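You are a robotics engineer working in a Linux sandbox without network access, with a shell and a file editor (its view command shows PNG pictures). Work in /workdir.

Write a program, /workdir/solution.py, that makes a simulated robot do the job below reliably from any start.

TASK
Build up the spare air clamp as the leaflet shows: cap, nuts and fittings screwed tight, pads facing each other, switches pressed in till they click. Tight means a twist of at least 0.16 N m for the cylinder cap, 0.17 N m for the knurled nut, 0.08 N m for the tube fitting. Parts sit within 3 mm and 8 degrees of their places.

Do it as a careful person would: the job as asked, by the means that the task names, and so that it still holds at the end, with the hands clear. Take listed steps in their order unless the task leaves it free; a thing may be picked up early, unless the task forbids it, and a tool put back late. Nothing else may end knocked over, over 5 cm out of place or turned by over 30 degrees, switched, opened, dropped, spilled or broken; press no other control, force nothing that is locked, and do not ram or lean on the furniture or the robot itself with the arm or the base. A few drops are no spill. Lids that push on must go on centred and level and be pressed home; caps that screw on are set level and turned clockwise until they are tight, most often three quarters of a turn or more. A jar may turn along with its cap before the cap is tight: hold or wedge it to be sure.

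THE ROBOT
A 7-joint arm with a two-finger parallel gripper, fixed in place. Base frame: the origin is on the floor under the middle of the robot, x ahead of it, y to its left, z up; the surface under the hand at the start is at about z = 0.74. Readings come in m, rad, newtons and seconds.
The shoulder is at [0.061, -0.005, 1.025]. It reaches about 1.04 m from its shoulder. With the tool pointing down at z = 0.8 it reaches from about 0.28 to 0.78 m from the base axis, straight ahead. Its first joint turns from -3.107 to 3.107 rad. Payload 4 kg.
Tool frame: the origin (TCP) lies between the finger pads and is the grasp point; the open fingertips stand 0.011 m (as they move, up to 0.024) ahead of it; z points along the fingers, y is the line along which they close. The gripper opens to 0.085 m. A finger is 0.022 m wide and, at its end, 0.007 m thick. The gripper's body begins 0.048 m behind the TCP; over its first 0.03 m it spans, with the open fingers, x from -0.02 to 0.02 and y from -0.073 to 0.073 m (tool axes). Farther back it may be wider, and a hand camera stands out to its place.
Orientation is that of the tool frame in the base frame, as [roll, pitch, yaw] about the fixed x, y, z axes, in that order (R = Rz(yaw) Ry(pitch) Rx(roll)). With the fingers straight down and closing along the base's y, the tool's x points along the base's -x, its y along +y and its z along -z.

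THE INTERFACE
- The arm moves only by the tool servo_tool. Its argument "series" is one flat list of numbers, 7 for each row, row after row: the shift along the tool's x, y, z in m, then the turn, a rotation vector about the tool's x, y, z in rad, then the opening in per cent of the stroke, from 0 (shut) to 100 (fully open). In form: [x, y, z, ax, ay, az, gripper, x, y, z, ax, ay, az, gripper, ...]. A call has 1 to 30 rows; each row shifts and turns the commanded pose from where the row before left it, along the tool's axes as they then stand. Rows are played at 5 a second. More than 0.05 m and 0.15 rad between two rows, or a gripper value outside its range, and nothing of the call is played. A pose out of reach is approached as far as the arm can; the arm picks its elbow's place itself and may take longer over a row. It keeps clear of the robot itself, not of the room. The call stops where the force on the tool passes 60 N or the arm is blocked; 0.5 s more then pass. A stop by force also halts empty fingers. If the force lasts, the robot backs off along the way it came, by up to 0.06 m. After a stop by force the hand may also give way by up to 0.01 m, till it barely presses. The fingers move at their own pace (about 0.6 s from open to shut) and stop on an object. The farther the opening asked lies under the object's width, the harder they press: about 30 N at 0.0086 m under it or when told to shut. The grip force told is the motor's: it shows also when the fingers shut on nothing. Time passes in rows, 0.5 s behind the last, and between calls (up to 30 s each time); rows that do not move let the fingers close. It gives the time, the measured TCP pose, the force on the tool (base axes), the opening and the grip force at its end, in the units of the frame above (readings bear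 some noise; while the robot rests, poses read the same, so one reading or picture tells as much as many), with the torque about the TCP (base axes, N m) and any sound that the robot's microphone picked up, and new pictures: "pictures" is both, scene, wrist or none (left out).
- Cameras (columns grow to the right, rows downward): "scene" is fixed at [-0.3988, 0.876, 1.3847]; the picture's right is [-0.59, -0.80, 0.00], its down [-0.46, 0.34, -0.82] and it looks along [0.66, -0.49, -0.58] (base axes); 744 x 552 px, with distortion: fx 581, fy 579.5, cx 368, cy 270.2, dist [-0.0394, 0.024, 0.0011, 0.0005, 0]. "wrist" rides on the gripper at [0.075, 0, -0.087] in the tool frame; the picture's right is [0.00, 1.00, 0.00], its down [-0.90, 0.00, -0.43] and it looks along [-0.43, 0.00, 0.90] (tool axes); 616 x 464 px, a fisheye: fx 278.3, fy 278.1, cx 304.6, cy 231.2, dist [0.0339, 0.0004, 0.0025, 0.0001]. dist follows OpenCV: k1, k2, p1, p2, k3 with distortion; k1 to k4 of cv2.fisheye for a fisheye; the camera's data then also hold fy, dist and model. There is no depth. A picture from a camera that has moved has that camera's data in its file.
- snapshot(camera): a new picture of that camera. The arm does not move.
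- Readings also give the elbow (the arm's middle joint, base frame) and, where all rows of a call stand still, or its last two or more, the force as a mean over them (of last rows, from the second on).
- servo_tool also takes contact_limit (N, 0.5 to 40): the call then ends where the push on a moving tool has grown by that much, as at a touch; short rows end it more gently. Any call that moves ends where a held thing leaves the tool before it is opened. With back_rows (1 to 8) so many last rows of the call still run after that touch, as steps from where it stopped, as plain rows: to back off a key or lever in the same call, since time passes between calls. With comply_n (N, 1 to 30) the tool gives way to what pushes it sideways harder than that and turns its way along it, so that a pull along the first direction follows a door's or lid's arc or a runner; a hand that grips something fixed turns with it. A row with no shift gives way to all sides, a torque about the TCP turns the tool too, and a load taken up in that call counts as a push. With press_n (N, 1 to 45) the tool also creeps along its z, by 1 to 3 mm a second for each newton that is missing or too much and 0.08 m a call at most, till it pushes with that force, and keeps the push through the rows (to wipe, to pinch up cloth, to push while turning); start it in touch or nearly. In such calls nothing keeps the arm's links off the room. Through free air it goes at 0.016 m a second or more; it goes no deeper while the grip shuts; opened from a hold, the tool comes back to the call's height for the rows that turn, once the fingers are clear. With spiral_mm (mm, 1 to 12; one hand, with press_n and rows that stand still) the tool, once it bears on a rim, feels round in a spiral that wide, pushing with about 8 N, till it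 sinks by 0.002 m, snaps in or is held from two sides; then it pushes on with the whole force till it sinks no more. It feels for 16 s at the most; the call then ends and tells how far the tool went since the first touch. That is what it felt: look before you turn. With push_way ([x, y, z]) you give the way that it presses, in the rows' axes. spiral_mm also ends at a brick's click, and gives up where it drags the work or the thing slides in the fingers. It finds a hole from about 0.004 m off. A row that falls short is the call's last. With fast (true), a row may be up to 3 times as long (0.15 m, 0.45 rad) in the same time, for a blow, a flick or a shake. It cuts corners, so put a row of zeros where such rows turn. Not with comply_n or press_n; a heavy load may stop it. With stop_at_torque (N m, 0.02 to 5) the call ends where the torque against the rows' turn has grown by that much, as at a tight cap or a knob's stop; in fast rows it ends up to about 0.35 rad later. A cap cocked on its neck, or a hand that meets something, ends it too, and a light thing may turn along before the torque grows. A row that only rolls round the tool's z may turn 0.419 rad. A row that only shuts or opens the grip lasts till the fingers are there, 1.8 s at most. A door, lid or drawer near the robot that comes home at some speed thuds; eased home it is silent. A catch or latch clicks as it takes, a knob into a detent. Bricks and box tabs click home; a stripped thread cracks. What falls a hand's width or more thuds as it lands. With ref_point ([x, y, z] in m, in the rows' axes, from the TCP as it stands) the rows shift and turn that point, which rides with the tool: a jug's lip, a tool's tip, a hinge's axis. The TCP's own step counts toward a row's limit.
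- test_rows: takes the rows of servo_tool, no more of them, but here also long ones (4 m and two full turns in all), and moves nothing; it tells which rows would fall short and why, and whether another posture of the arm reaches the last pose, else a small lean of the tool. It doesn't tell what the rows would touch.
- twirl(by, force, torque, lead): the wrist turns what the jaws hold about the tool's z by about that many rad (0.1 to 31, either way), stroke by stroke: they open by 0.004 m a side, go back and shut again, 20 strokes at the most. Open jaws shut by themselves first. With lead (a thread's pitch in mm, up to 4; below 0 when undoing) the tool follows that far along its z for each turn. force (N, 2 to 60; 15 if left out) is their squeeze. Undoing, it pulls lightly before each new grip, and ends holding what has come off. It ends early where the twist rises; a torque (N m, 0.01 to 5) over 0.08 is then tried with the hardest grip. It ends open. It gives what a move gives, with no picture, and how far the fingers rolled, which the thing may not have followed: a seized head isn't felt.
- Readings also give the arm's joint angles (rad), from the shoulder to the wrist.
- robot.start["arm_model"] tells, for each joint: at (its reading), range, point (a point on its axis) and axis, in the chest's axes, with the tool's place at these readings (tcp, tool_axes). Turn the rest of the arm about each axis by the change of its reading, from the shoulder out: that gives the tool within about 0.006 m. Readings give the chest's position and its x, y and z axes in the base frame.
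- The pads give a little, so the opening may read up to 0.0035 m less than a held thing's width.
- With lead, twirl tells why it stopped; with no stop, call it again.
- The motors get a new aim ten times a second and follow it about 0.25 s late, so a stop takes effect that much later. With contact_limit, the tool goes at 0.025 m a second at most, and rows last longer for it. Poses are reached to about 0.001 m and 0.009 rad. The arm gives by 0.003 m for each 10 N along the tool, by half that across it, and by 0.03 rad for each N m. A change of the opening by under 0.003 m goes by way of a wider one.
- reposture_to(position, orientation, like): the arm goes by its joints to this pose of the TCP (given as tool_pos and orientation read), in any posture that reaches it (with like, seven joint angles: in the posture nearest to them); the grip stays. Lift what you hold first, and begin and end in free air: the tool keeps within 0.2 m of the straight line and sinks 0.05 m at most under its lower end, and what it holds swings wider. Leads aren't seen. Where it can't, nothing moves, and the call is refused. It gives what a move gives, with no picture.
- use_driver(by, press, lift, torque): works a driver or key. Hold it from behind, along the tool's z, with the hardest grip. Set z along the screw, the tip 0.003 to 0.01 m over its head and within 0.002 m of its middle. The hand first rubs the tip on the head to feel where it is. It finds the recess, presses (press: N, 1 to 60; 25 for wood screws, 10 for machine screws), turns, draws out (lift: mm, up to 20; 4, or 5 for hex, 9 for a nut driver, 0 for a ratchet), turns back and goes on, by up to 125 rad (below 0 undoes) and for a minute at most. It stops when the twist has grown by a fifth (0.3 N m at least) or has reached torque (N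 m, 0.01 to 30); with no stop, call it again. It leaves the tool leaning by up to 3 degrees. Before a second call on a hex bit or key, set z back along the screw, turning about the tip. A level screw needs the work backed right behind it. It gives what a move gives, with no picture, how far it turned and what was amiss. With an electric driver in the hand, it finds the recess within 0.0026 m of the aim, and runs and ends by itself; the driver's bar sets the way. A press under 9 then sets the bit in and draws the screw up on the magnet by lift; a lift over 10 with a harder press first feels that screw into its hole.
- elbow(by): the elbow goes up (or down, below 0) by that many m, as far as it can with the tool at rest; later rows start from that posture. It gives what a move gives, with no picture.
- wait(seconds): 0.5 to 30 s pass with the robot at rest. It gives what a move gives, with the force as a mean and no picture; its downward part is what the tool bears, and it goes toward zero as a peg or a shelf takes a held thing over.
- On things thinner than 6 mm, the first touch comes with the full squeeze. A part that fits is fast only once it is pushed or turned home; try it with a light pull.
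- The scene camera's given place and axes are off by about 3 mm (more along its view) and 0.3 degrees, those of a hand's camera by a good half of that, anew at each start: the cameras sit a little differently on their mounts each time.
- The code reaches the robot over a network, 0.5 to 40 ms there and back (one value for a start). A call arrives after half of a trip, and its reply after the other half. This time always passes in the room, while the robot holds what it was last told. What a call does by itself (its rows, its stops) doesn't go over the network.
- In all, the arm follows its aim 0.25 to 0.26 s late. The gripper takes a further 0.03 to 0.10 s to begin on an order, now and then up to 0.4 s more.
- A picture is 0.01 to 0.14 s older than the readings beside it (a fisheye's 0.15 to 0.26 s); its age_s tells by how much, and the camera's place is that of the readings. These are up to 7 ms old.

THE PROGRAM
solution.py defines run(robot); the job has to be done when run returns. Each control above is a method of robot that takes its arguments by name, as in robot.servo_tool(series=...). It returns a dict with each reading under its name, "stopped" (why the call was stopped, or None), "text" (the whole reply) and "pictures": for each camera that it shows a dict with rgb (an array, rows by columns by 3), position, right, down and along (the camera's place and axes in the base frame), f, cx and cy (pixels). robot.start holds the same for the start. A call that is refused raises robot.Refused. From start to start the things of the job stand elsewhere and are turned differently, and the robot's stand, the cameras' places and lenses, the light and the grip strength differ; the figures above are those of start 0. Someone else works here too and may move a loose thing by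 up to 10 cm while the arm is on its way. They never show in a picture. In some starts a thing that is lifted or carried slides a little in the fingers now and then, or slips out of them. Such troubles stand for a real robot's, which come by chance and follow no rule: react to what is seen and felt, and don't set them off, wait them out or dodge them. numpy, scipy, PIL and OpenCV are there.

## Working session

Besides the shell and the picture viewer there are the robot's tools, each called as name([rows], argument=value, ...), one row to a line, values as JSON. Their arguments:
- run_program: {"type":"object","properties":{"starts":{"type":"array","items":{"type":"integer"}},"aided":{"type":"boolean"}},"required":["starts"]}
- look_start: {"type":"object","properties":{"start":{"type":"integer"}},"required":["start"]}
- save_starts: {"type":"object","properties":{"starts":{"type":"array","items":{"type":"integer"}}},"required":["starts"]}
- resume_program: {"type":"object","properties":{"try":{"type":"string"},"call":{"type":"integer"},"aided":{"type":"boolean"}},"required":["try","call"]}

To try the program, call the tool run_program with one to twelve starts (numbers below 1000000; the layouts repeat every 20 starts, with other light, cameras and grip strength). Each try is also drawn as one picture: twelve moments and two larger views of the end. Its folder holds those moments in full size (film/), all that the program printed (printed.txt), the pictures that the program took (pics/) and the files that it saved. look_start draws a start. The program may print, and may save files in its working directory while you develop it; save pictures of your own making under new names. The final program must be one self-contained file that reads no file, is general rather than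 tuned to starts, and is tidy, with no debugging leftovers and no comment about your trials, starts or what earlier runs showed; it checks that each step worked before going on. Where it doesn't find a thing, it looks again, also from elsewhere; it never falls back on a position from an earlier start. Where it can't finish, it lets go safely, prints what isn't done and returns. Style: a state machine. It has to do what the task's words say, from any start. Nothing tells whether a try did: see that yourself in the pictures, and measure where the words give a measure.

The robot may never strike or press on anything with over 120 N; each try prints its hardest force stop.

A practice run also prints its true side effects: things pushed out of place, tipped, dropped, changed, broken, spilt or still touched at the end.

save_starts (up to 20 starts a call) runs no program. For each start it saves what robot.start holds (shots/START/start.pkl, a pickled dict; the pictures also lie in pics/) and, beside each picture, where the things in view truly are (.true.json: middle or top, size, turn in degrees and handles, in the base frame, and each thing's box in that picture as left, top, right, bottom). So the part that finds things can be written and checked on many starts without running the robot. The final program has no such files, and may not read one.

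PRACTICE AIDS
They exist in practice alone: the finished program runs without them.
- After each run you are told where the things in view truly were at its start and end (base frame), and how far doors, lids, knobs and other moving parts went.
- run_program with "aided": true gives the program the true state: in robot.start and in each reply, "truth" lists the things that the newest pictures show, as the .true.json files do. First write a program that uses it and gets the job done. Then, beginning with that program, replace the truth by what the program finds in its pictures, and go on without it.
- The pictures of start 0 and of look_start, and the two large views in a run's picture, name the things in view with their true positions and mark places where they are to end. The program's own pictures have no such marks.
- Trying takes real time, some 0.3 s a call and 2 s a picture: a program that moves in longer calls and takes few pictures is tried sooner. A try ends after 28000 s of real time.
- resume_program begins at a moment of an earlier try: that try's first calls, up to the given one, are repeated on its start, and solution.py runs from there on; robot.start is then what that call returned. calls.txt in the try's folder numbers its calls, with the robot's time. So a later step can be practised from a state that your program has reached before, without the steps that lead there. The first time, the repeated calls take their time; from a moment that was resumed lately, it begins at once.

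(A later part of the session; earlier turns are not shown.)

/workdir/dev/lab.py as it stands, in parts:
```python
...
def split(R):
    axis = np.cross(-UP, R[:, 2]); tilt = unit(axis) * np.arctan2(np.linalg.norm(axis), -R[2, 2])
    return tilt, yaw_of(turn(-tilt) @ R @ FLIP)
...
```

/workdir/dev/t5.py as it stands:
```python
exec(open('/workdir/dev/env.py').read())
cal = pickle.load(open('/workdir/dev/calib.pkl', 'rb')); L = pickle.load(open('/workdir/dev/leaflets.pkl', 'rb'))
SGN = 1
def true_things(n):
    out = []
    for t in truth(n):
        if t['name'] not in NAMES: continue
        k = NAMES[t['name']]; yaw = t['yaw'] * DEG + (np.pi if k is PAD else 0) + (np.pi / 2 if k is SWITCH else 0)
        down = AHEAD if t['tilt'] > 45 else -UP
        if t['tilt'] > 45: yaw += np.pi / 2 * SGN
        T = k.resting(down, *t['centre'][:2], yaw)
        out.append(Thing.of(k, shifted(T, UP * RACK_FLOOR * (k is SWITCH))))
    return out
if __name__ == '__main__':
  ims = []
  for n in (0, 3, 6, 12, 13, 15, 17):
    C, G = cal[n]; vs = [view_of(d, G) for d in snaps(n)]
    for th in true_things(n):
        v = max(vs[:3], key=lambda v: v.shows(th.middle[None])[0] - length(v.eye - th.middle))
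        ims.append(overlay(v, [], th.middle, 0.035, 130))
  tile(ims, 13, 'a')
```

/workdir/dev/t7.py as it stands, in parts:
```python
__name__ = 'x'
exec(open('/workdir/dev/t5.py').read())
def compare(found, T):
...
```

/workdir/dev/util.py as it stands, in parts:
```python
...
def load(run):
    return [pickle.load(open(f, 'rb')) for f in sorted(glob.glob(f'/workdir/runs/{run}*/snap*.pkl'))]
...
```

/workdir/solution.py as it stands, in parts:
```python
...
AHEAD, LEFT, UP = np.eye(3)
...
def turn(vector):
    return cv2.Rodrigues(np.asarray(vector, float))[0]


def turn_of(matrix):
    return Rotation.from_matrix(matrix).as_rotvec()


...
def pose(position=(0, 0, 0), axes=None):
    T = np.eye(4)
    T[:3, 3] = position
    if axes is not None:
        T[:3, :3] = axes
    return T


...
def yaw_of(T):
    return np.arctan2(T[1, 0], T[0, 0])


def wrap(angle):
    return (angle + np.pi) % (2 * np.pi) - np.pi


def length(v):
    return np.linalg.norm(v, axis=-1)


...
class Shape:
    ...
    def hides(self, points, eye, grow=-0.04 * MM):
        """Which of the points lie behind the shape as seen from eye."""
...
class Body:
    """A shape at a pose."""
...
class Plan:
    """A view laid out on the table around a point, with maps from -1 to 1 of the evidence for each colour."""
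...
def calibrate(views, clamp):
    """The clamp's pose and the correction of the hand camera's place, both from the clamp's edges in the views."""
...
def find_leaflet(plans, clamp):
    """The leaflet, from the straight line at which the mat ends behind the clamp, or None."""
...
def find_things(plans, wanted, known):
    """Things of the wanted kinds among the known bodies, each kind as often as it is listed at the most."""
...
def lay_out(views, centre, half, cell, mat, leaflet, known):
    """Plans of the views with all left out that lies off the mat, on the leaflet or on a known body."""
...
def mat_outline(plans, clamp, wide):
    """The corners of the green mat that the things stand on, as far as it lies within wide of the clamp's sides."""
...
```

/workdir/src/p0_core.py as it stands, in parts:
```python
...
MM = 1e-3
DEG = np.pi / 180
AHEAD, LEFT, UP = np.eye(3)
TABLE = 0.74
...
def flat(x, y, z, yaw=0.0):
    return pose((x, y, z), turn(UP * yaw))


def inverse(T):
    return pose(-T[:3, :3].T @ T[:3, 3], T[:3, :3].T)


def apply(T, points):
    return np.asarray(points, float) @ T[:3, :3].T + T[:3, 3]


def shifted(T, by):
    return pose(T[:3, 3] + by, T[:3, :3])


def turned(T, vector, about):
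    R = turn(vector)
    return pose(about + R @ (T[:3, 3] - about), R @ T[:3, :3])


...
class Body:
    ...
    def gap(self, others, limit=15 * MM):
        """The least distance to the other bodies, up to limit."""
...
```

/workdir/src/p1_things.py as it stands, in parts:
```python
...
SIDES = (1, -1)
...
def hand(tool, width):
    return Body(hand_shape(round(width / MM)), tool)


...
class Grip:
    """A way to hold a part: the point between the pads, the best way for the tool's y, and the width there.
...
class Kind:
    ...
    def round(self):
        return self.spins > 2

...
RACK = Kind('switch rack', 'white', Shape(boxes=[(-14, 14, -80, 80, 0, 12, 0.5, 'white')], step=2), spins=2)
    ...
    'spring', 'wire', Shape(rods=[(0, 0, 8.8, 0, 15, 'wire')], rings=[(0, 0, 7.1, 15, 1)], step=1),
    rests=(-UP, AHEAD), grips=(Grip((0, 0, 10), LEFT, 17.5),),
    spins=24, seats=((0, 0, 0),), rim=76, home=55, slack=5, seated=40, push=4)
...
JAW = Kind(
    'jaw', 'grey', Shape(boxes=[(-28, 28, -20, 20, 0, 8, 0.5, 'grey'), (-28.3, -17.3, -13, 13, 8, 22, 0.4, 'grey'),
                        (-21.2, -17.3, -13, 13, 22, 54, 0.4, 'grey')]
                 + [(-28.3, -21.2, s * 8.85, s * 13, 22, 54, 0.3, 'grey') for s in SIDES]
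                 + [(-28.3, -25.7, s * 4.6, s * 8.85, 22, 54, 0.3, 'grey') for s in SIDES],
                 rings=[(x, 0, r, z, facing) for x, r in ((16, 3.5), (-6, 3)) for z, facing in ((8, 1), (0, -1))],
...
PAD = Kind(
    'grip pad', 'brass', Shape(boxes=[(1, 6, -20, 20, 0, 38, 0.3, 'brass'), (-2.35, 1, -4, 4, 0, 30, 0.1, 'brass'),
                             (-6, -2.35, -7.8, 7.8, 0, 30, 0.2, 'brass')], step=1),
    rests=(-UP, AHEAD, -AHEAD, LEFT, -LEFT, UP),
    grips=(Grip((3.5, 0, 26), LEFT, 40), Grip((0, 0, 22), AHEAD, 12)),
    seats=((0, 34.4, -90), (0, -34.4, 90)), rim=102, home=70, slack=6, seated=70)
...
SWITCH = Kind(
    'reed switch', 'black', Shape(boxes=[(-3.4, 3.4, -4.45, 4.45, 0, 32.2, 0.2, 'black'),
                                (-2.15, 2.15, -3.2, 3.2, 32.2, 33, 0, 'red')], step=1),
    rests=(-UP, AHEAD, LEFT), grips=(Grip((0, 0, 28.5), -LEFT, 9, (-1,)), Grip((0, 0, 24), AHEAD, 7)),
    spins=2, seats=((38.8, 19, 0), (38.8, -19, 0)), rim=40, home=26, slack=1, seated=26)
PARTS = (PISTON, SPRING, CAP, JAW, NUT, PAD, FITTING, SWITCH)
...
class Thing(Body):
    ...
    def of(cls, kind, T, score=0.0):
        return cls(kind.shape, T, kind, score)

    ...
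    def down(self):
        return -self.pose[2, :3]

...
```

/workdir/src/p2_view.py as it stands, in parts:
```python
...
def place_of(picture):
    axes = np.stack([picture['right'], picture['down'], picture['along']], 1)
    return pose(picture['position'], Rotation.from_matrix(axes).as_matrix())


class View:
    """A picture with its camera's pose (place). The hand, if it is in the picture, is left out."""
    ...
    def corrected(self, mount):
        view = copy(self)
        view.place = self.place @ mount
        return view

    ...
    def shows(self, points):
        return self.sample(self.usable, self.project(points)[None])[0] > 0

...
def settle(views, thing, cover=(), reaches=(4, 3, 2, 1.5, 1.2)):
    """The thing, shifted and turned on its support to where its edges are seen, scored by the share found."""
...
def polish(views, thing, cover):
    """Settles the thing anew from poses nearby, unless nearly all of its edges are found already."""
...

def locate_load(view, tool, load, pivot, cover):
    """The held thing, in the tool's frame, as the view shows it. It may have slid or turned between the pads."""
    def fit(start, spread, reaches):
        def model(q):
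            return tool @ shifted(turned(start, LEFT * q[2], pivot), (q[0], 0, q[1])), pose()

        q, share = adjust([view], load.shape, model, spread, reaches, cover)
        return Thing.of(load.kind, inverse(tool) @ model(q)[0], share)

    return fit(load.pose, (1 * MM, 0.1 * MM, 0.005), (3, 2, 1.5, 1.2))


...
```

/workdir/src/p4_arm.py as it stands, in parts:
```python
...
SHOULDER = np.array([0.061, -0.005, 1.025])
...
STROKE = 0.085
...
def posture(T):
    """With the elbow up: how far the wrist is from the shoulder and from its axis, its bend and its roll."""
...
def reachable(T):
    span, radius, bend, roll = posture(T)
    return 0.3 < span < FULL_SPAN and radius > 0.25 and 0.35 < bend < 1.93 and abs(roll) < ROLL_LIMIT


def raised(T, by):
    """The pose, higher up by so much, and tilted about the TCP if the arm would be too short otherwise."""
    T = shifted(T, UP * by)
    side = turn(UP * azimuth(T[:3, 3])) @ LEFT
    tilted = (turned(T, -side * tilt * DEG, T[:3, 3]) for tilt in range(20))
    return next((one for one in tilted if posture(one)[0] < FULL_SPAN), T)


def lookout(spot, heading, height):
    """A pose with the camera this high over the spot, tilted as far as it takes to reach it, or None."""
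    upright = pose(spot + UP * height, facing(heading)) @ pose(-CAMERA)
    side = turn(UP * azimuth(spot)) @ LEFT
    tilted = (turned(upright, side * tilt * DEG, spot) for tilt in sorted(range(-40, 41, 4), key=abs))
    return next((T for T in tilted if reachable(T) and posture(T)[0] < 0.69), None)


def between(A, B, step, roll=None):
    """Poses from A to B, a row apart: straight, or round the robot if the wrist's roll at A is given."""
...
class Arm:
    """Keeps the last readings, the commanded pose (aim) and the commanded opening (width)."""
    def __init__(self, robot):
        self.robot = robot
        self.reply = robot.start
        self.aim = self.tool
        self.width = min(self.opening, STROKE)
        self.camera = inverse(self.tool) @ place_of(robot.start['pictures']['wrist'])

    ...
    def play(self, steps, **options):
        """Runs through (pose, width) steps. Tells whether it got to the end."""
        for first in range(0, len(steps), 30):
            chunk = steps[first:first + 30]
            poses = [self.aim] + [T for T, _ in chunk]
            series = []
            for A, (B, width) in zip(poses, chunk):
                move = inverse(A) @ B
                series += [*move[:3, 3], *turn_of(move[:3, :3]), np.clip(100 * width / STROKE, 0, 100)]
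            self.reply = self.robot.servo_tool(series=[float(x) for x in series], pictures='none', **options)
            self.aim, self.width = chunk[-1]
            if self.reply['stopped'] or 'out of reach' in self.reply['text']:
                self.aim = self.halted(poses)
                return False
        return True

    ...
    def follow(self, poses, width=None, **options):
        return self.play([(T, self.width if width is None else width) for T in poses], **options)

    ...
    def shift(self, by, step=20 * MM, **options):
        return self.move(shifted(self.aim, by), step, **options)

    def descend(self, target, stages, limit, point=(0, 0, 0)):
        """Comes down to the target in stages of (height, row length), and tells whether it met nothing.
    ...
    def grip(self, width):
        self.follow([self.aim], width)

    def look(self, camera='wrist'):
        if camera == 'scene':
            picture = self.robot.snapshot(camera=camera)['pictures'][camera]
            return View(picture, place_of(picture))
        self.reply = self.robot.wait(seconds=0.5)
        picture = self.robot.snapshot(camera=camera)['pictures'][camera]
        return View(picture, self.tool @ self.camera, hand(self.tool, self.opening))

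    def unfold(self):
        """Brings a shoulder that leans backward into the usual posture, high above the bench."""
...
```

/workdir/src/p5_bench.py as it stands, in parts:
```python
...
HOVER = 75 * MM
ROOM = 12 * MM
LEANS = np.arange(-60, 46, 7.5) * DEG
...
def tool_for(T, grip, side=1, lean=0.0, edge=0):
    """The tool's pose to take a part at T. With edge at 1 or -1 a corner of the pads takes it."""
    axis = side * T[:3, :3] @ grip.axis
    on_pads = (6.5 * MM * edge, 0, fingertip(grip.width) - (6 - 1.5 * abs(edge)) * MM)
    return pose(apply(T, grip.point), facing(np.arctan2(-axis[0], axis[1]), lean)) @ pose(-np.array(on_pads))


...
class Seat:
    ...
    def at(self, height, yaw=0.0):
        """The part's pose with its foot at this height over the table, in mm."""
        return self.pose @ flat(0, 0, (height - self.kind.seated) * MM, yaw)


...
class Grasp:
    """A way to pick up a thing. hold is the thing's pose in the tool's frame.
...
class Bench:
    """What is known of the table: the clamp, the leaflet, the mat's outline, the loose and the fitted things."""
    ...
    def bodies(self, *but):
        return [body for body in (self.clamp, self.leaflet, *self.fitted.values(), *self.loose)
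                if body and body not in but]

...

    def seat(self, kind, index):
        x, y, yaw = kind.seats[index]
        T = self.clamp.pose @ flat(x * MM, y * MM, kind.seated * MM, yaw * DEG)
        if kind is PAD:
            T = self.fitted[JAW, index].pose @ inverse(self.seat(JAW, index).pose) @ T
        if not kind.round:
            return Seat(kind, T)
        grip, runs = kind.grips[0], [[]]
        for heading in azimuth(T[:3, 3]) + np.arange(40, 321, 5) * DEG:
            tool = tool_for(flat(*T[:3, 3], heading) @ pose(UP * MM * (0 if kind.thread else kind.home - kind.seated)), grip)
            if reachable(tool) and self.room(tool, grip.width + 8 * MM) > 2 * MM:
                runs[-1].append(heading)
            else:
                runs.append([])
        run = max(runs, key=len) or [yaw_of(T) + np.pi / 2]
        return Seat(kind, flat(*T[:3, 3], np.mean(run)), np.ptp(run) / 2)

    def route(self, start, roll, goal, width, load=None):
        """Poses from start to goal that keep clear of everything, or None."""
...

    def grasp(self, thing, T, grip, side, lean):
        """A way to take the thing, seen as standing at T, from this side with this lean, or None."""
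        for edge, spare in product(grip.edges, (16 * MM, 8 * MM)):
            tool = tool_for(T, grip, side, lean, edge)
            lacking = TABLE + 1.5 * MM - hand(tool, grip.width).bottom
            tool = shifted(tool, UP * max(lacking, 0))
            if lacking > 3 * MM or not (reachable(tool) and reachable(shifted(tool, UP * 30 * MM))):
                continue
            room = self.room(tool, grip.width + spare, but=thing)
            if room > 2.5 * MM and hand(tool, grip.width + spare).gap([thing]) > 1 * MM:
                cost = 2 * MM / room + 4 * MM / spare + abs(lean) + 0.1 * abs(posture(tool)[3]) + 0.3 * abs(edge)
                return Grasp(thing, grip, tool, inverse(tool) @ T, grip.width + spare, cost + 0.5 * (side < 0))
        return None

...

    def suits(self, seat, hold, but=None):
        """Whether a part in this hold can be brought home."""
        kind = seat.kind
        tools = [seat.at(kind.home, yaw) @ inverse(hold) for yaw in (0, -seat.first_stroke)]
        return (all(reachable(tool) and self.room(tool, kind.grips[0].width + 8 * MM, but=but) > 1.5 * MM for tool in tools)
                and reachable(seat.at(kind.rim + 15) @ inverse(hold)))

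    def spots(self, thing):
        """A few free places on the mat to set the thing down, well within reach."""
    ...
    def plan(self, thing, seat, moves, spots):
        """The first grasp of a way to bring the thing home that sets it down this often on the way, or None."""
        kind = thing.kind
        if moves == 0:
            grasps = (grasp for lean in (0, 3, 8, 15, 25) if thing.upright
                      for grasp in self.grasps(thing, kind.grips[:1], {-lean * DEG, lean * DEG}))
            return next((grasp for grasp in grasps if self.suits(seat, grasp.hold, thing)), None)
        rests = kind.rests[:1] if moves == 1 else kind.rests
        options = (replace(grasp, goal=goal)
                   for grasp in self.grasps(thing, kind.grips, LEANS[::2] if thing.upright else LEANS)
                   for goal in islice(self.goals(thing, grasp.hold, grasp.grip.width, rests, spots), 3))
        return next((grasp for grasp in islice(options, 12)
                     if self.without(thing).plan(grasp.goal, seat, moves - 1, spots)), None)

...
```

View /workdir/v/a.png

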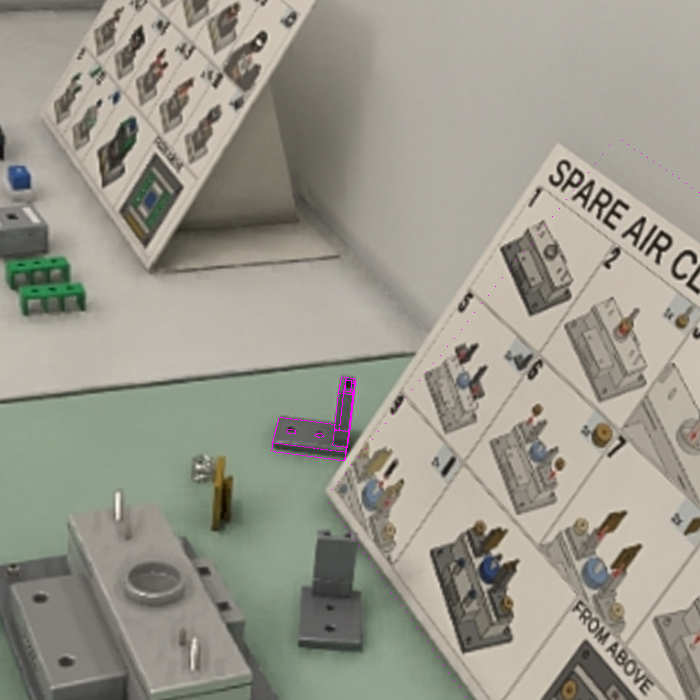

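```bash
cd /workdir; python3 - <<'EOF'
p='src/p5_bench.py'; s=open(p).read()
old=s[s.index("    def grasp(self"):s.index("    def suits(")]
new='''    def grasp(self, thing, T, grip, side, lean, skew):
        """A way to take the thing, seen as standing at T, or None. The fingers turn it by skew as they shut."""
        T = turned(T, UP * skew, apply(T, grip.point))
        for edge, spare in product(grip.edges, np.array((16, 8)) * MM + abs(skew) * 24 * MM):
            tool = tool_for(T, grip, side, lean, edge)
            lacking = TABLE + 1.5 * MM - hand(tool, grip.width).bottom
            tool = shifted(tool, UP * max(lacking, 0))
            if lacking > 3 * MM or not (reachable(tool) and reachable(shifted(tool, UP * 30 * MM))):
                continue
            room = self.room(tool, grip.width + spare, but=thing)
            if room > 2.5 * MM and hand(tool, grip.width + spare).gap([thing]) > 1 * MM:
                cost = 2 * MM / room + 4 * MM / spare + abs(lean) + abs(skew) + 0.3 * abs(edge) + 0.5 * (side < 0)
                return Grasp(thing, grip, tool, inverse(tool) @ T, grip.width + spare, cost + 0.1 * abs(posture(tool)[3]))
        return None

    def grasps(self, thing, grips, leans, skews=(0,)):
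        """The ways to take the thing with these grips, leans and skews, the best first."""
        spins = thing.kind.spins if abs(thing.down[2]) > 0.99 else 1
        poses = [thing.pose @ flat(0, 0, 0, 2 * np.pi * spin / spins) for spin in range(spins)]
        sides, skews = (SIDES, skews) if spins <= 2 else ((1,), (0,))
        found = [self.grasp(thing, T, grip, *way) for T, grip, *way in product(poses, grips, sides, leans, skews)
                 if abs(T[2, :3] @ grip.axis) < 0.1]
        return sorted(filter(None, found), key=lambda grasp: grasp.cost)

'''
s=s.replace(old,new).replace("self.grasps(thing, kind.grips, LEANS[::2] if thing.upright else LEANS)","self.grasps(thing, kind.grips, LEANS, SKEWS)").replace("PROBE =","SKEWS = np.arange(-30, 31, 15) * DEG\nPROBE =")
open(p,'w').write(s)
p='dev/t5.py'; s=open(p).read()
s=s.replace("yaw += np.pi / 2 * SGN","yaw += np.pi / 2 * (-1 if n in (6, 17) else 1)").replace("SGN = 1\n","")
open(p,'w').write(s)
EOF
(timeout 550 python3 dev/t13.py "range(0,20,2)" > /tmp/a.txt 2>&1 & timeout 550 python3 dev/t13.py "range(1,20,2)" > /tmp/b.txt 2>&1; wait); sort -n /tmp/a.txt /tmp/b.txt
```

```text
0 14 s jaw c1.2 ([ 82. 199.  55.] h-82 l-30) 2s -> ([ -64. -220.   55.] h140 l-30)
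1 12 s 
2 13 s grip pad c0.8 ([ 187. -210.   39.] h-126 l-15) 4s -> ([  36. -197.   39.] h145 l-15)
3 13 s jaw c1.5 ([ 81. 234.  57.] h-122 l-15) 0s | grip pad c0.8 ([ 83. 140.  42.] h154 l-7) 3s -> ([  34. -241.   42.] h-169 l-8)
4 8 s 
5 10 s 
6 13 s grip pad c1.6 ([ 57. 123.  43.] h-72 l8) 1s | tube fitting c1.7 ([ -80. -162.   26.] h-126 l-45) 3s -> ([-131. -255.   27.] h54 l45)
7 16 s jaw c1.4 ([203. 205.  54.] h-13 l38) 2s -> ([-172.  118.   54.] h-172 l38) | tube fitting c1.7 ([  56. -144.   26.] h-80 l-45) 5s -> ([  43. -218.   27.] h100 l45)
8 10 s 
9 10 s 
10 10 s jaw c0.7 ([103. 285.  57.] h-148 l-15) 1s -> ([-167.  182.   57.] h-173 l-15)
11 10 s 
12 13 s piston c0.7 ([ 58. 220.  57.] h-144 l-15) 4s -> ([-165.   80.   57.] h179 l-15)
13 15 s tube fitting c1.7 ([ -31. -153.   26.] h-90 l-45) 6s -> ([ -26. -212.   27.] h139 l45)
14 13 s jaw c1.3 ([ 30. 242.  55.] h97 l25) 0s
15 15 s 
16 18 s spring c0.7 ([ 82. 132.  27.] h-144 l-15) 4s -> ([-165.   80.   27.] h177 l-15)
17 25 s cylinder cap c1.0 ([166. 273.  26.] h-179 l-30) 3s -> ([-168.  160.   26.] h177 l-30) | tube fitting c0.9 ([93. 47. 26.] h-178 l-0) 9s -> ([   3. -200.   26.] h178 l-0) | tube fitting c1.7 ([   7. -200.   28.] h178 l30) 2s -> ([  -1. -220.   22.] h-92 l-60)
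18 11 s 
19 9 s 
```

```bash
cd /workdir; python3 - <<'EOF'
p='src/p1_things.py'; s=open(p).read()
s=s.replace("grips=(Grip((0, 0, 10), LEFT, 17.5),)","grips=(Grip((0, 0, 11), LEFT, 17.5),)")
open(p,'w').write(s)
p='src/p4_arm.py'; s=open(p).read()
s=s.replace('''        self.reply = self.robot.wait(seconds=0.5)
        picture''','''        self.rest()
        picture''')
s=s.replace('''    def look(self''','''    def rest(self):
        self.reply = self.robot.wait(seconds=0.5)

    def look(self''')
s=s.replace("        self.aim = self.tool\n","        self.aim = self.tool\n        self.clicks = 0\n",1)
s=s.replace("            self.aim, self.width = chunk[-1]\n","            self.aim, self.width = chunk[-1]\n            self.clicks += any(sound in self.reply['text'] for sound in ('snap', 'click'))\n")
open(p,'w').write(s)
p='src/p5_bench.py'; s=open(p).read()
s=s.replace('''    def seat(self, kind, index):''','''    def search(self, views, centre, half, cell, kinds):
        """Things of these kinds that the views show and that aren't known yet."""
        known = self.bodies(self.leaflet)
        return find_things(lay_out(views, centre, half, cell, self.mat, self.leaflet, known), kinds, known)

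    def refresh(self, view, centre, target=None):
        """Brings the loose things round the centre up to date. Returns the target as it now stands, if it is seen."""
        missing, renewed = [], {}
        for thing in list(self.loose):
            if thing.kind is RACK or length((thing.middle - centre)[:2]) > 170 * MM:
                continue
            cover = self.bodies(thing)
            if thing is target or in_sight(view, thing, cover):
                self.loose.remove(thing)
                seen = polish([view], settle([view], thing, cover), cover)
                if seen.score > 0.45:
                    renewed[thing] = seen
                    self.loose.append(seen)
                else:
                    missing.append(thing)
        found = self.search([view], centre, 0.22, 1.5 * MM, [thing.kind for thing in missing]) if missing else []
        for thing in missing:
            alike = [other for other in found if other.kind is thing.kind]
            if alike:
                renewed[thing] = min(alike, key=lambda other: length(other.middle - thing.middle))
                found.remove(renewed[thing])
            if alike or thing is not target:
                self.loose.append(renewed.get(thing, thing))
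        return renewed.get(target)

    def seat(self, kind, index):''')
open(p,'w').write(s)
p='src/p2_view.py'; s=open(p).read()
s=s.replace('''def locate_load(''','''def in_sight(view, thing, cover):
    """Whether most of the thing is in the picture and not hidden."""
    points = apply(thing.pose, thing.shape.corners)
    seen = view.shows(points)
    for other in cover:
        back = inverse(other.pose)
        seen &= ~other.shape.hides(apply(back, points), apply(back, view.eye))
    return seen.mean() > 0.7


def locate_load(''')
open(p,'w').write(s)
EOF
cat > src/p6_job.py <<'EOF'
# ---------------------------------------------------------------- the job

# Places of the camera in the clamp's frame: x, y, heading and height. The first survey ends close over the clamp.
SURVEYS = ([(0.06, y, 180, 0.38) for y in (-0.24, 0, 0.24)]
           + [(-0.02, 0.04, -90, 0.25), (-0.02, -0.04, 90, 0.25), (0.05, 0, 180, 0.22)],
           [(x, y * np.sign(x), 180, 0.27) for x in (-0.08, 0.14) for y in (-0.3, -0.1, 0.1, 0.3)],
           [(x, y * np.sign(x), heading, 0.3) for x, heading in ((-0.12, 135), (0.1, 225)) for y in (-0.36, -0.12, 0.12, 0.36)])
PECKS = [(0, 0)] + [(0.8 * np.cos(angle), 0.8 * np.sin(angle)) for angle in np.array((0, 180, 60, 240, 120, 300)) * DEG]
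MOST_SETBACKS, MOST_STATES = 8, 80


class Setback(Exception):
    """A step didn't work out."""


class State(Enum):
    FIND_CLAMP = auto()
    SURVEY = auto()
    CHOOSE = auto()
    APPROACH = auto()
    PICK = auto()
    SET_DOWN = auto()
    ALIGN = auto()
    INSERT = auto()
    SCREW = auto()
    RELEASE = auto()
    CHECK = auto()
    RECOVER = auto()
    GIVE_UP = auto()
    PARK = auto()
    DONE = auto()


class Job:
    """The state machine. Each state is the method of its name, which returns the next state."""

    def __init__(self, robot):
        self.arm = Arm(robot)
        self.todo = [(kind, index) for kind in PARTS for index in range(len(kind.seats))]
        self.bench = self.seat = self.grasp = self.load = None
        self.surveys = self.setbacks = self.states = 0

    def run(self):
        state = State.FIND_CLAMP
        while state is not State.DONE:
            state = self.step(state)
        left = ', '.join(f'{kind.name} {index + 1}' for kind, index in self.todo)
        print(f'Not done: {left}.' if left else 'The air clamp is built up.')

    def step(self, state):
        ending = state in (State.GIVE_UP, State.PARK)
        self.states += 1
        if not ending and (self.setbacks > MOST_SETBACKS or self.states > MOST_STATES):
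            return State.GIVE_UP
        try:
            return getattr(self, state.name.lower())()
        except (Setback, self.arm.robot.Refused) as trouble:
            print(f'{state.name.lower()}: {trouble}')
            self.setbacks += 1
            return State.DONE if ending else State.RECOVER

    # ------------------------------------------------------------ helpers

    @property
    def holding(self):
        return -4.5 * MM < self.arm.opening - self.grasp.grip.width < 2.5 * MM

    @property
    def height(self):
        """How high the foot of the load is over the table, in mm."""
        return ((self.arm.tool @ self.load.pose)[2, 3] - TABLE) / MM

    def require(self, arrived=True):
        if self.load and not self.holding:
            raise Setback(f'the {self.load.kind.name} has left the fingers')
        if not arrived:
            raise Setback('the hand did not get there')

    def travel(self, goal, width=None):
        arm = self.arm
        path = self.bench.route(arm.aim, arm.roll, goal, width or arm.opening, self.load)
        if path is None:
            raise Setback('there is no free way')
        self.require(arm.follow(path, width))

    def rise(self, by=HOVER):
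        """Goes straight up, gently at first."""
        first = raised(self.arm.aim, min(by, 30 * MM))
        return self.arm.follow(between(self.arm.aim, first, 8 * MM) + between(first, raised(self.arm.aim, by), 20 * MM))

    def let_go(self):
        """Stops pushing, opens a little and rises."""
        arm = self.arm
        arm.shift(UP * max(0, arm.tool[2, 3] - arm.aim[2, 3]))
        arm.grip(arm.opening + 8 * MM)
        self.load = None
        self.rise()

    def look_at_load(self):
        view = self.arm.look()
        self.require()
        pivot = apply(self.load.pose, self.grasp.grip.point)
        self.load = locate_load(view, self.arm.tool, self.load, pivot, self.bench.bodies())
        return view

    def new_goal(self):
        """A free place to set the load down, upright if its hold allows."""
        thing = Thing.of(self.load.kind, self.arm.tool @ self.load.pose)
        goals = self.bench.goals(thing, self.load.pose, self.grasp.grip.width, thing.kind.rests, self.bench.spots(thing))
        self.grasp.goal = next(goals, None)
        if self.grasp.goal is None:
            raise Setback(f'there is no place to set the {thing.kind.name} down')

    def lower_onto_goal(self):
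        target = self.grasp.goal.pose @ inverse(self.load.pose)
        self.travel(raised(target, HOVER))
        self.arm.descend(target, ((25, 10), (8, 4), (-3, 1.2)), 3)
        self.require()
        self.bench.loose.append(self.grasp.goal)
        self.let_go()

    # ------------------------------------------------------------ finding

    def find_clamp(self):
        arm = self.arm
        picture = arm.robot.start['pictures']['scene']
        clamp = find_clamp(View(picture, place_of(picture)))
        arm.unfold()
        for bearing in np.array((0, 40, 80, -40, -80)) * DEG:
            if clamp:
                break
            spot = (*SHOULDER[:2], TABLE) + turn(UP * bearing) @ (0.55, 0, 0)
            arm.follow(between(arm.aim, lookout(spot, bearing + np.pi, 0.48), 40 * MM, arm.roll), STROKE)
            clamp = find_clamp(arm.look()) or find_clamp(arm.look('scene'))
        if clamp is None:
            print('The clamp body is nowhere to be seen.')
            return State.DONE
        self.bench = Bench(clamp)
        return State.SURVEY

    def survey(self):
        arm, bench = self.arm, self.bench
        views = []
        for x, y, heading, height in SURVEYS[self.surveys % len(SURVEYS)]:
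            place = lookout(apply(bench.clamp.pose, (x, y, 0)), yaw_of(bench.clamp.pose) + heading * DEG, height)
            path = place is not None and bench.route(arm.aim, arm.roll, place, STROKE)
            if path and arm.follow(path, STROKE):
                views.append(arm.look())
        if len(views) < 2:
            raise Setback('the bench could not be looked over')
        if bench.mat is None:
            clamp, mount = calibrate(views, bench.clamp)
            if clamp.score < 0.35:
                self.surveys += 1
                raise Setback('the clamp body is not seen clearly')
            bench.clamp, arm.camera = clamp, arm.camera @ mount
            views = [view.corrected(mount) for view in views]
        centre = bench.clamp.pose[:3, 3]
        plans = [Plan(view, centre, 0.5, 3 * MM) for view in views]
        bench.leaflet = find_leaflet(plans, bench.clamp) or bench.leaflet
        bench.mat = mat_outline(plans, bench.clamp, 0.37 + 0.04 * min(self.surveys, 2))
        bench.loose = []
        bench.loose = bench.search(views, centre, 0.5, 2 * MM, [RACK] + [kind for kind, _ in self.todo])
        self.surveys += 1
        return State.CHOOSE

    def choose(self):
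        if not self.todo:
            return State.PARK
        kind, index = self.todo[0]
        self.seat = self.bench.seat(kind, index)
        self.grasp = self.bench.choose([thing for thing in self.bench.loose if thing.kind is kind], self.seat)
        if self.grasp:
            return State.APPROACH
        print(f'No {kind.name} to take is known; looking again.')
        self.setbacks += 1
        return State.SURVEY

    # ------------------------------------------------------------ fetching

    def approach(self):
        expected = self.grasp.thing
        self.travel(raised(self.grasp.tool, HOVER), self.grasp.opening)
        thing = self.bench.refresh(self.arm.look(), expected.middle, expected)
        if thing is None:
            print(f'The {expected.kind.name} is not where it was; looking again.')
            return State.SURVEY
        self.grasp = self.bench.choose([thing], self.seat)
        if self.grasp is None:
            return State.CHOOSE
        return State.PICK if length(thing.middle - expected.middle) < 8 * MM else State.APPROACH

    def pick(self):
        arm, grasp = self.arm, self.grasp
        self.travel(raised(grasp.tool, HOVER), grasp.opening)
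        self.require(arm.descend(grasp.tool, ((30, 10), (10, 5), (3, 2), (0, 1.5)), 6))
        arm.grip(0)
        if not self.holding:
            raise Setback(f'the fingers missed the {grasp.thing.kind.name}')
        off = inverse(arm.tool) @ grasp.tool
        self.load = Thing.of(grasp.thing.kind, pose(off[:3, 3] * (1, 0, 1), turn(turn_of(off[:3, :3]) * LEFT)) @ grasp.hold)
        self.bench.loose.remove(grasp.thing)
        self.require(self.rise())
        return State.SET_DOWN if grasp.goal else State.ALIGN

    def set_down(self):
        goal = self.grasp.goal
        self.travel(raised(goal.pose @ inverse(self.load.pose), HOVER))
        self.bench.refresh(self.look_at_load(), goal.middle)
        if self.bench.room(goal.pose @ inverse(self.load.pose), self.arm.opening + 8 * MM, self.load) < 4 * MM:
            self.new_goal()
            return State.SET_DOWN
        self.lower_onto_goal()
        return State.CHOOSE

    # ------------------------------------------------------------ fitting

    def align(self):
        bench, (kind, index) = self.bench, self.todo[0]
        at_rim = self.seat.at(kind.rim) @ inverse(self.load.pose)
        hovers = [raised(at_rim, by * MM) for by in range(18, 100, 8)]
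        self.travel(next((T for T in hovers if bench.room(T, self.arm.opening, self.load) > ROOM + 2 * MM), hovers[-1]))
        view = self.look_at_load()
        if kind is PAD:
            jaw = bench.fitted[JAW, index]
            cover = [*bench.bodies(jaw), Body(kind.shape, self.arm.tool @ self.load.pose)]
            seen = settle([view], jaw, cover, (3, 2, 1.5, 1.2))
            if seen.score > 0.35:
                bench.fitted[JAW, index] = seen
            self.seat = bench.seat(kind, index)
        if not bench.suits(self.seat, self.load.pose):
            raise Setback(f'the {kind.name} sits badly in the fingers')
        return State.INSERT

    def insert(self):
        arm, seat, kind = self.arm, self.seat, self.seat.kind
        start, clicks = kind.rim + 2, arm.clicks
        for peck in PECKS:
            target = pose((*np.multiply(peck, MM), 0)) @ seat.at(start) @ inverse(self.load.pose)
            arm.descend(target, ((10, 6), (5, 1.5), (2, 1), (0, 1))[any(peck):], kind.push, self.load.pose[:3, 3])
            self.require()
            arm.shift(UP * min(0, kind.home - 2.5 - self.height) * MM, 1.2 * MM, contact_limit=kind.push)
            self.require()
            if arm.clicks > clicks if kind is SWITCH else self.height < kind.home + kind.slack:
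                return State.SCREW if kind.thread else State.RELEASE
            start = min(self.height + 2, kind.rim + 2)
            arm.shift(UP * 8 * MM, 2 * MM)
        self.rise(15 * MM)
        print(f'The {kind.name} does not slide in; looking again.')
        self.setbacks += 1
        return State.ALIGN

    def screw(self):
        arm, seat, kind = self.arm, self.seat, self.seat.kind
        thread, grip = kind.thread, kind.grips[0]
        full = 2 * np.pi * thread.turns

        def tool_at(yaw, done):
            return tool_for(seat.at(max(kind.seated, kind.home - thread.lead * done / (2 * np.pi)), yaw), grip)

        def stroke(yaw, done, by):
            count = int(np.ceil(by / 0.41))
            return [(tool_at(yaw - part, done + part), 0) for part in np.linspace(0, by, count + 1)[1:]]

        def regrip(yaw, done):
            wide, count = grip.width + 8 * MM, int(np.ceil((seat.arc - yaw) / 0.41))
            centring = between(arm.aim, tool_at(yaw, done), 10 * MM)
            back = [tool_at(way, done) for way in np.linspace(yaw, seat.arc, count + 1)[1:]]
            aligned = length(centring[-1] - arm.aim).max() < 1e-6
            return [(T, wide) for T in [arm.aim, *centring * (not aligned), *back]] + [(back[-1], 0)]

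        axis = seat.pose[:3, 3]
        arm.follow([shifted(turned(arm.aim, -UP * seat.first_stroke * u, axis), -UP * u * 1.2 * MM)
                    for u in np.linspace(0, 1, 6)[1:]])
        self.require()
        yaw, done = -seat.first_stroke, seat.first_stroke
        while done < full - 1.3:
            by = min(2 * seat.arc, full - 1.2 - done)
            self.require(arm.play(regrip(yaw, done) + stroke(seat.arc, done, by)))
            yaw, done = seat.arc - by, done + by
        twists = []
        while done < full + 4 * np.pi:
            steps = []
            if yaw - 0.17 < -seat.arc:
                steps, yaw = regrip(yaw, done), seat.arc
            self.require(arm.play(steps + stroke(yaw, done, 0.17)))
            yaw, done = yaw - 0.17, done + 0.17
            twists.append(arm.reply['ft_torque'][2])
            if sum(twist > thread.tight + 0.04 for twist in twists) >= 2:
                return State.RELEASE
        raise Setback(f'the {kind.name} does not get tight')

    def release(self):
        self.let_go()
        return State.CHECK

    def check(self):
        bench, (kind, index) = self.bench, self.todo[0]
        view = self.arm.look()
        thing = Thing.of(kind, self.seat.pose)
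        if kind is JAW:
            thing = settle([view], thing, bench.bodies())
        seen = locate_on_seat(view, thing, bench.bodies())
        bench.fitted[kind, index] = thing
        self.todo.pop(0)
        self.setbacks = self.states = 0
        return State.CHOOSE

    # ------------------------------------------------------------ ending

    def recover(self):
        arm = self.arm
        arm.rest()
        lost = self.load and not self.holding
        if lost or not self.load:
            self.load = None
            arm.grip(min(max(arm.width, arm.opening + 8 * MM), STROKE))
        self.rise(max(0, TABLE + 0.15 - arm.aim[2, 3]))
        if self.load:
            self.new_goal()
            return State.SET_DOWN
        return State.SURVEY if lost or self.bench.mat is None else State.CHOOSE

    def give_up(self):
        if self.load and self.holding:
            self.rise(max(0, TABLE + 0.15 - self.arm.aim[2, 3]))
            self.new_goal()
            self.lower_onto_goal()
        return State.PARK

    def park(self):
        self.rise(max(0, TABLE + 0.25 - self.arm.aim[2, 3]))
        return State.DONE


def run(robot):
    Job(robot).run()
EOF
cat > dev/h.py <<'EOF'


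# ================= dev harness =================
import pickle, time
np.set_printoptions(precision=1, suppress=True, linewidth=250)
J = None; NS = [0]
def _rel(T):
    if J is None or J.bench is None: return T[:3, 3] * 1000
    return apply(inverse(J.bench.clamp.pose), T[:3, 3]) * 1000
def _extra(r):
    known = ('t:', 'tool_pos', 'orientation', 'ft_', 'opening', 'finger_force', 'joint angles', 'elbow', 'chest', 'joints allow', 'truth', 'mean force')
    return ' | '.join(l for l in r['text'].split('\n') if l and not l.startswith(known)).replace("the force on the tool changed by as much as was asked; the commanded pose now lies on the row's line, as far along as the tool got", 'TOUCH')[:300]
_play = Arm.play
def play(self, steps, **k):
    ok = _play(self, steps, **k); r = self.reply
    foot = f" foot{_rel(self.tool @ J.load.pose)}" if J and J.load else ''
    print(f"    t{r['t']:.0f} n{len(steps)} p{_rel(self.tool)}{foot} e{(self.tool - self.aim)[:3, 3] * 1000} F{r['ft_force']} Tz{r['ft_torque'][2]} o{r['opening'] * 1000:.1f}/{r['finger_force']} {_extra(r)}")
    return ok
Arm.play = play
_look = Arm.look
def look(self, camera='wrist'):
    snap = self.robot.snapshot; got = []
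    class R:
        def __getattr__(s, n): return getattr(robot, n)
        def snapshot(s, **k): got.append(snap(**k)); return got[-1]
    robot = self.robot; self.robot = R()
    try: v = _look(self, camera)
    finally: self.robot = robot
    d = dict(got[0]['pictures'][camera]); b = J.bench
    pk = lambda t: t and (getattr(getattr(t, 'kind', None), 'name', None), t.pose)
    d.update(tool=self.tool, opening=self.opening, camera=self.camera, truth=got[0].get('truth'), state=J.now, todo=[(k.name, i) for k, i in J.todo[:1]], load=pk(J.load), t=self.reply['t'],
             clamp=b and b.clamp.pose, leaflet=b and b.leaflet and b.leaflet.pose, mat=b and b.mat, loose=b and [pk(t) for t in b.loose], fitted=b and [pk(t) for t in b.fitted.values()], seat=J.seat and J.seat.pose,
             point=J.grasp and J.grasp.grip.point, target=J.grasp and pk(J.grasp.thing))
    pickle.dump(d, open(f'snap{NS[0]:03d}.pkl', 'wb')); print(f'    snap {NS[0]}'); NS[0] += 1
    return v
Arm.look = look
_ll = locate_load
def locate_load(view, tool, load, *a):
    r = _ll(view, tool, load, *a); D = r.pose @ inverse(load.pose)
    print(f"  LOAD {load.kind.name} shift{(apply(r.pose, J.grasp.grip.point) - apply(load.pose, J.grasp.grip.point)) * 1000} pitch {turn_of(D[:3, :3])[1] / DEG:.1f} score {r.score:.2f}")
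    return r
_ls = locate_on_seat
def locate_on_seat(view, thing, *a):
    r = _ls(view, thing, *a); print(f"  SEAT {thing.kind.name} at{_rel(r.pose)} yaw {wrap(yaw_of(r.pose) - yaw_of(J.seat.pose)) / DEG:.1f} score {r.score:.2f}")
    return r
_rf = Bench.refresh
def refresh(self, view, centre, target=None):
    r = _rf(self, view, centre, target)
    if target: print(f"  SEEN {target.kind.name} " + (f"moved{(r.middle - target.middle) * 1000} score {r.score:.2f}" if r else 'NOT'))
    return r
Bench.refresh = refresh
_step = Job.step
def step(self, state):
    global J; J = self; self.now = state.name; t = time.process_time()
    k = self.todo[0] if self.todo else None
    print(f"{state.name} {k and k[0].name} t{self.arm.reply['t']:.0f}")
    n = _step(self, state)
    if state is State.SURVEY: print('  FOUND', self.bench.clamp.score, [(x.kind.name, _rel(pose(x.middle)).round().tolist(), round(x.score, 2)) for x in self.bench.loose])
    if state is State.APPROACH and self.grasp: g = self.grasp; print(f"  GRASP{_rel(g.tool)} lean {np.arctan2(-g.tool[2, 0], -g.tool[2, 2]) / DEG:.0f} open {g.opening * 1000:.0f} cost {g.cost:.1f} goal {g.goal and _rel(g.goal.pose)}")
    return n
Job.step = step
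_run = run
def run(robot):
    try: _run(robot)
    except Exception:
        import traceback; print(traceback.format_exc()); print('CRASH')
    print('\n' * 3000)
EOF
cat > mk.sh <<'EOF'
#!/bin/bash
cd /workdir; if [ "$1" = final ]; then cat src/p*.py > solution.py; else cat src/p*.py dev/h.py $1 > solution.py; fi; python3 -c "import ast;ast.parse(open('/workdir/solution.py').read())"
EOF
chmod +x mk.sh; ./mk.sh; python3 -c "
exec(open('solution.py').read())"
```

```text
(no output)
```

run_program(starts=[19,0,6,9], aided=true)

```text
start 19: the program ran to its end; ended at 1424 s after 817 calls; force stops 0; side effects: none; picture: runs/020_start19/film.png
truly, at the start (base frame, m): brass piston middle [0.499, 0.544, 0.765], turned -160.0 degrees; piston spring middle [0.413, 0.204, 0.747], turned -83.0 degrees; clamp jaw middle [0.552, 0.461, 0.767], turned -115.0 degrees; grip pad middle [0.468, 0.084, 0.759], turned -92.0 degrees; clamp jaw middle [0.402, 0.361, 0.767], turned 172.0 degrees; grip pad middle [0.378, 0.004, 0.759], turned -155.0 degrees; cylinder cap middle [0.518, 0.138, 0.747], turned 82.0 degrees; knurled nut middle [0.523, 0.011, 0.747], turned -166.0 degrees; tube fitting middle [0.627, 0.085, 0.755], turned 80.0 degrees; reed switch middle [0.37, 0.197, 0.759], turned -90.0 degrees; knurled nut middle [0.607, 0.151, 0.747], turned -50.0 degrees; tube fitting middle [0.313, 0.28, 0.755], turned -99.0 degrees; reed switch middle [0.37, 0.157, 0.759], turned -90.0 degrees; red plug middle [0.518, -0.101, 0.746], turned -90.0 degrees; red lead middle [0.411, -0.123, 0.743]; leaflet middle [0.776, 0.274, 0.873], turned -88.0 degrees
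truly, at the end (base frame, m): brass piston middle [0.53, 0.287, 0.791], turned -178.0 degrees; clamp jaw middle [0.53, 0.226, 0.815], turned -90.0 degrees; grip pad middle [0.531, 0.322, 0.829], turned 93.0 degrees; clamp jaw middle [0.53, 0.349, 0.815], turned 93.0 degrees; grip pad middle [0.53, 0.253, 0.829], turned -90.0 degrees; cylinder cap middle [0.53, 0.287, 0.795], turned 54.0 degrees; knurled nut middle [0.53, 0.365, 0.803], turned -107.0 degrees; tube fitting middle [0.468, 0.255, 0.778], turned 65.0 degrees; reed switch middle [0.37, 0.197, 0.759], turned -90.0 degrees; knurled nut middle [0.53, 0.209, 0.803], turned 34.0 degrees; tube fitting middle [0.468, 0.319, 0.778], turned -144.0 degrees; reed switch middle [0.572, 0.087, 0.756], turned -170.0 degrees; red plug middle [0.518, -0.101, 0.746], turned -90.0 degrees; leaflet middle [0.776, 0.274, 0.873], turned -88.0 degrees; red plug middle [0.518, -0.145, 0.746], turned -90.0 degrees; red lead middle [0.411, -0.123, 0.743]

start 0: the program ran to its end; ended at 1047 s after 524 calls; force stops 0; side effects: none; picture: runs/020_start0/film.png
truly, at the start (base frame, m): brass piston middle [0.108, 0.402, 0.765], turned 49.0 degrees; piston spring middle [0.125, 0.657, 0.747], turned -126.0 degrees; clamp jaw middle [0.062, 0.737, 0.767], turned -23.0 degrees; grip pad middle [0.199, 0.758, 0.759], turned -67.0 degrees; clamp jaw middle [0.132, 0.79, 0.767], turned 158.0 degrees; grip pad middle [0.325, 0.649, 0.759], turned 155.0 degrees; cylinder cap middle [0.269, 0.688, 0.747], turned 157.0 degrees; knurled nut middle [0.366, 0.559, 0.747], turned -101.0 degrees; tube fitting middle [0.379, 0.469, 0.755], turned -9.0 degrees; reed switch middle [0.193, 0.401, 0.759], turned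 -45.0 degrees; knurled nut middle [0.395, 0.284, 0.747], turned 42.0 degrees; tube fitting middle [0.071, 0.533, 0.755], turned -111.0 degrees; reed switch middle [0.221, 0.373, 0.759], turned -45.0 degrees; red lead middle [0.449, 0.203, 0.743]; red plug middle [0.508, 0.295, 0.746], turned -45.0 degrees; grey lead middle [0.515, 0.137, 0.743]
truly, at the end (base frame, m): brass piston middle [0.242, 0.578, 0.791], turned 32.0 degrees; clamp jaw middle [0.199, 0.622, 0.815], turned 135.0 degrees; grip pad middle [0.267, 0.554, 0.829], turned -46.0 degrees; clamp jaw middle [0.286, 0.534, 0.815], turned -46.0 degrees; grip pad middle [0.218, 0.602, 0.829], turned 135.0 degrees; cylinder cap middle [0.243, 0.578, 0.795], turned -159.0 degrees; knurled nut middle [0.298, 0.523, 0.803], turned 165.0 degrees; tube fitting middle [0.221, 0.511, 0.778], turned -24.0 degrees; reed switch middle [0.284, 0.592, 0.783], turned -45.0 degrees; knurled nut middle [0.187, 0.633, 0.803], turned 105.0 degrees; tube fitting middle [0.176, 0.556, 0.778], turned -155.0 degrees; reed switch middle [0.257, 0.619, 0.783], turned -45.0 degrees; leaflet middle [0.428, 0.745, 0.873], turned -45.0 degrees; red plug middle [0.508, 0.295, 0.746], turned -45.0 degrees

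start 6: the program ran to its end; ended at 1400 s after 687 calls; force stops 0; side effects: none; picture: runs/020_start6/film.png
truly, at the start (base frame, m): brass piston middle [0.341, 0.335, 0.765], turned 153.0 degrees; piston spring middle [0.553, 0.42, 0.747], turned 172.0 degrees; clamp jaw middle [0.264, 0.355, 0.767], turned 44.0 degrees; grip pad middle [0.448, 0.455, 0.759], turned 153.0 degrees; clamp jaw middle [0.351, 0.467, 0.767], turned -81.0 degrees; grip pad middle [0.701, 0.215, 0.759], turned 103.0 degrees; cylinder cap middle [0.462, 0.686, 0.747], turned 173.0 degrees; knurled nut middle [0.562, 0.046, 0.747], turned 111.0 degrees; tube fitting middle [0.241, 0.485, 0.755], turned 77.0 degrees; reed switch middle [0.441, 0.153, 0.759], turned -45.0 degrees; knurled nut middle [0.615, 0.348, 0.747], turned 165.0 degrees; tube fitting middle [0.546, 0.171, 0.748], turned 9.0 degrees; reed switch middle [0.469, 0.125, 0.759], turned -45.0 degrees
truly, at the end (base frame, m): brass piston middle [0.49, 0.33, 0.791], turned 116.0 degrees; clamp jaw middle [0.446, 0.374, 0.815], turned 136.0 degrees; grip pad middle [0.515, 0.306, 0.829], turned -46.0 degrees; clamp jaw middle [0.534, 0.287, 0.815], turned -46.0 degrees; grip pad middle [0.466, 0.355, 0.829], turned 135.0 degrees; cylinder cap middle [0.49, 0.33, 0.795], turned 18.0 degrees; knurled nut middle [0.545, 0.275, 0.803], turned 40.0 degrees; tube fitting middle [0.424, 0.309, 0.778], turned 48.0 degrees; reed switch middle [0.504, 0.371, 0.783], turned -44.0 degrees; knurled nut middle [0.435, 0.385, 0.803], turned 59.0 degrees; tube fitting middle [0.469, 0.264, 0.778], turned -56.0 degrees; reed switch middle [0.531, 0.344, 0.783], turned -46.0 degrees; leaflet middle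 [0.673, 0.501, 0.873], turned -45.0 degrees; red plug middle [0.756, 0.047, 0.746], turned -45.0 degrees

start 9: the program ran to its end; ended at 1175 s after 592 calls; force stops 0; side effects: none; picture: runs/020_start9/film.png
truly, at the start (base frame, m): brass piston middle [0.212, 0.451, 0.765], turned 92.0 degrees; piston spring middle [0.137, 0.742, 0.747], turned 92.0 degrees; clamp jaw middle [0.089, 0.622, 0.767], turned 140.0 degrees; grip pad middle [0.202, 0.562, 0.759], turned 55.0 degrees; clamp jaw middle [0.164, 0.682, 0.767], turned -174.0 degrees; grip pad middle [0.38, 0.367, 0.759], turned 94.0 degrees; cylinder cap middle [0.482, 0.514, 0.747], turned 56.0 degrees; knurled nut middle [0.184, 0.498, 0.747], turned -141.0 degrees; tube fitting middle [0.428, 0.45, 0.755], turned -39.0 degrees; reed switch middle [0.299, 0.436, 0.759], turned -45.0 degrees; knurled nut middle [0.561, 0.435, 0.747], turned -177.0 degrees; tube fitting middle [0.368, 0.742, 0.755], turned -67.0 degrees; reed switch middle [0.327, 0.408, 0.759], turned -45.0 degrees
truly, at the end (base frame, m): brass piston middle [0.349, 0.614, 0.791], turned 82.0 degrees; clamp jaw middle [0.305, 0.657, 0.815], turned 135.0 degrees; grip pad middle [0.324, 0.637, 0.829], turned 135.0 degrees; clamp jaw middle [0.392, 0.569, 0.815], turned -42.0 degrees; grip pad middle [0.372, 0.588, 0.829], turned -43.0 degrees; cylinder cap middle [0.349, 0.613, 0.795], turned 105.0 degrees; knurled nut middle [0.404, 0.558, 0.803], turned 126.0 degrees; tube fitting middle [0.282, 0.592, 0.778], turned -36.0 degrees; reed switch middle [0.39, 0.627, 0.783], turned -45.0 degrees; knurled nut middle [0.293, 0.668, 0.803], turned -109.0 degrees; tube fitting middle [0.327,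 0.547, 0.778], turned -101.0 degrees; reed switch middle [0.363, 0.654, 0.783], turned -44.0 degrees; leaflet middle [0.532, 0.796, 0.873], turned -45.0 degrees; red plug middle [0.614, 0.33, 0.746], turned -45.0 degrees
```

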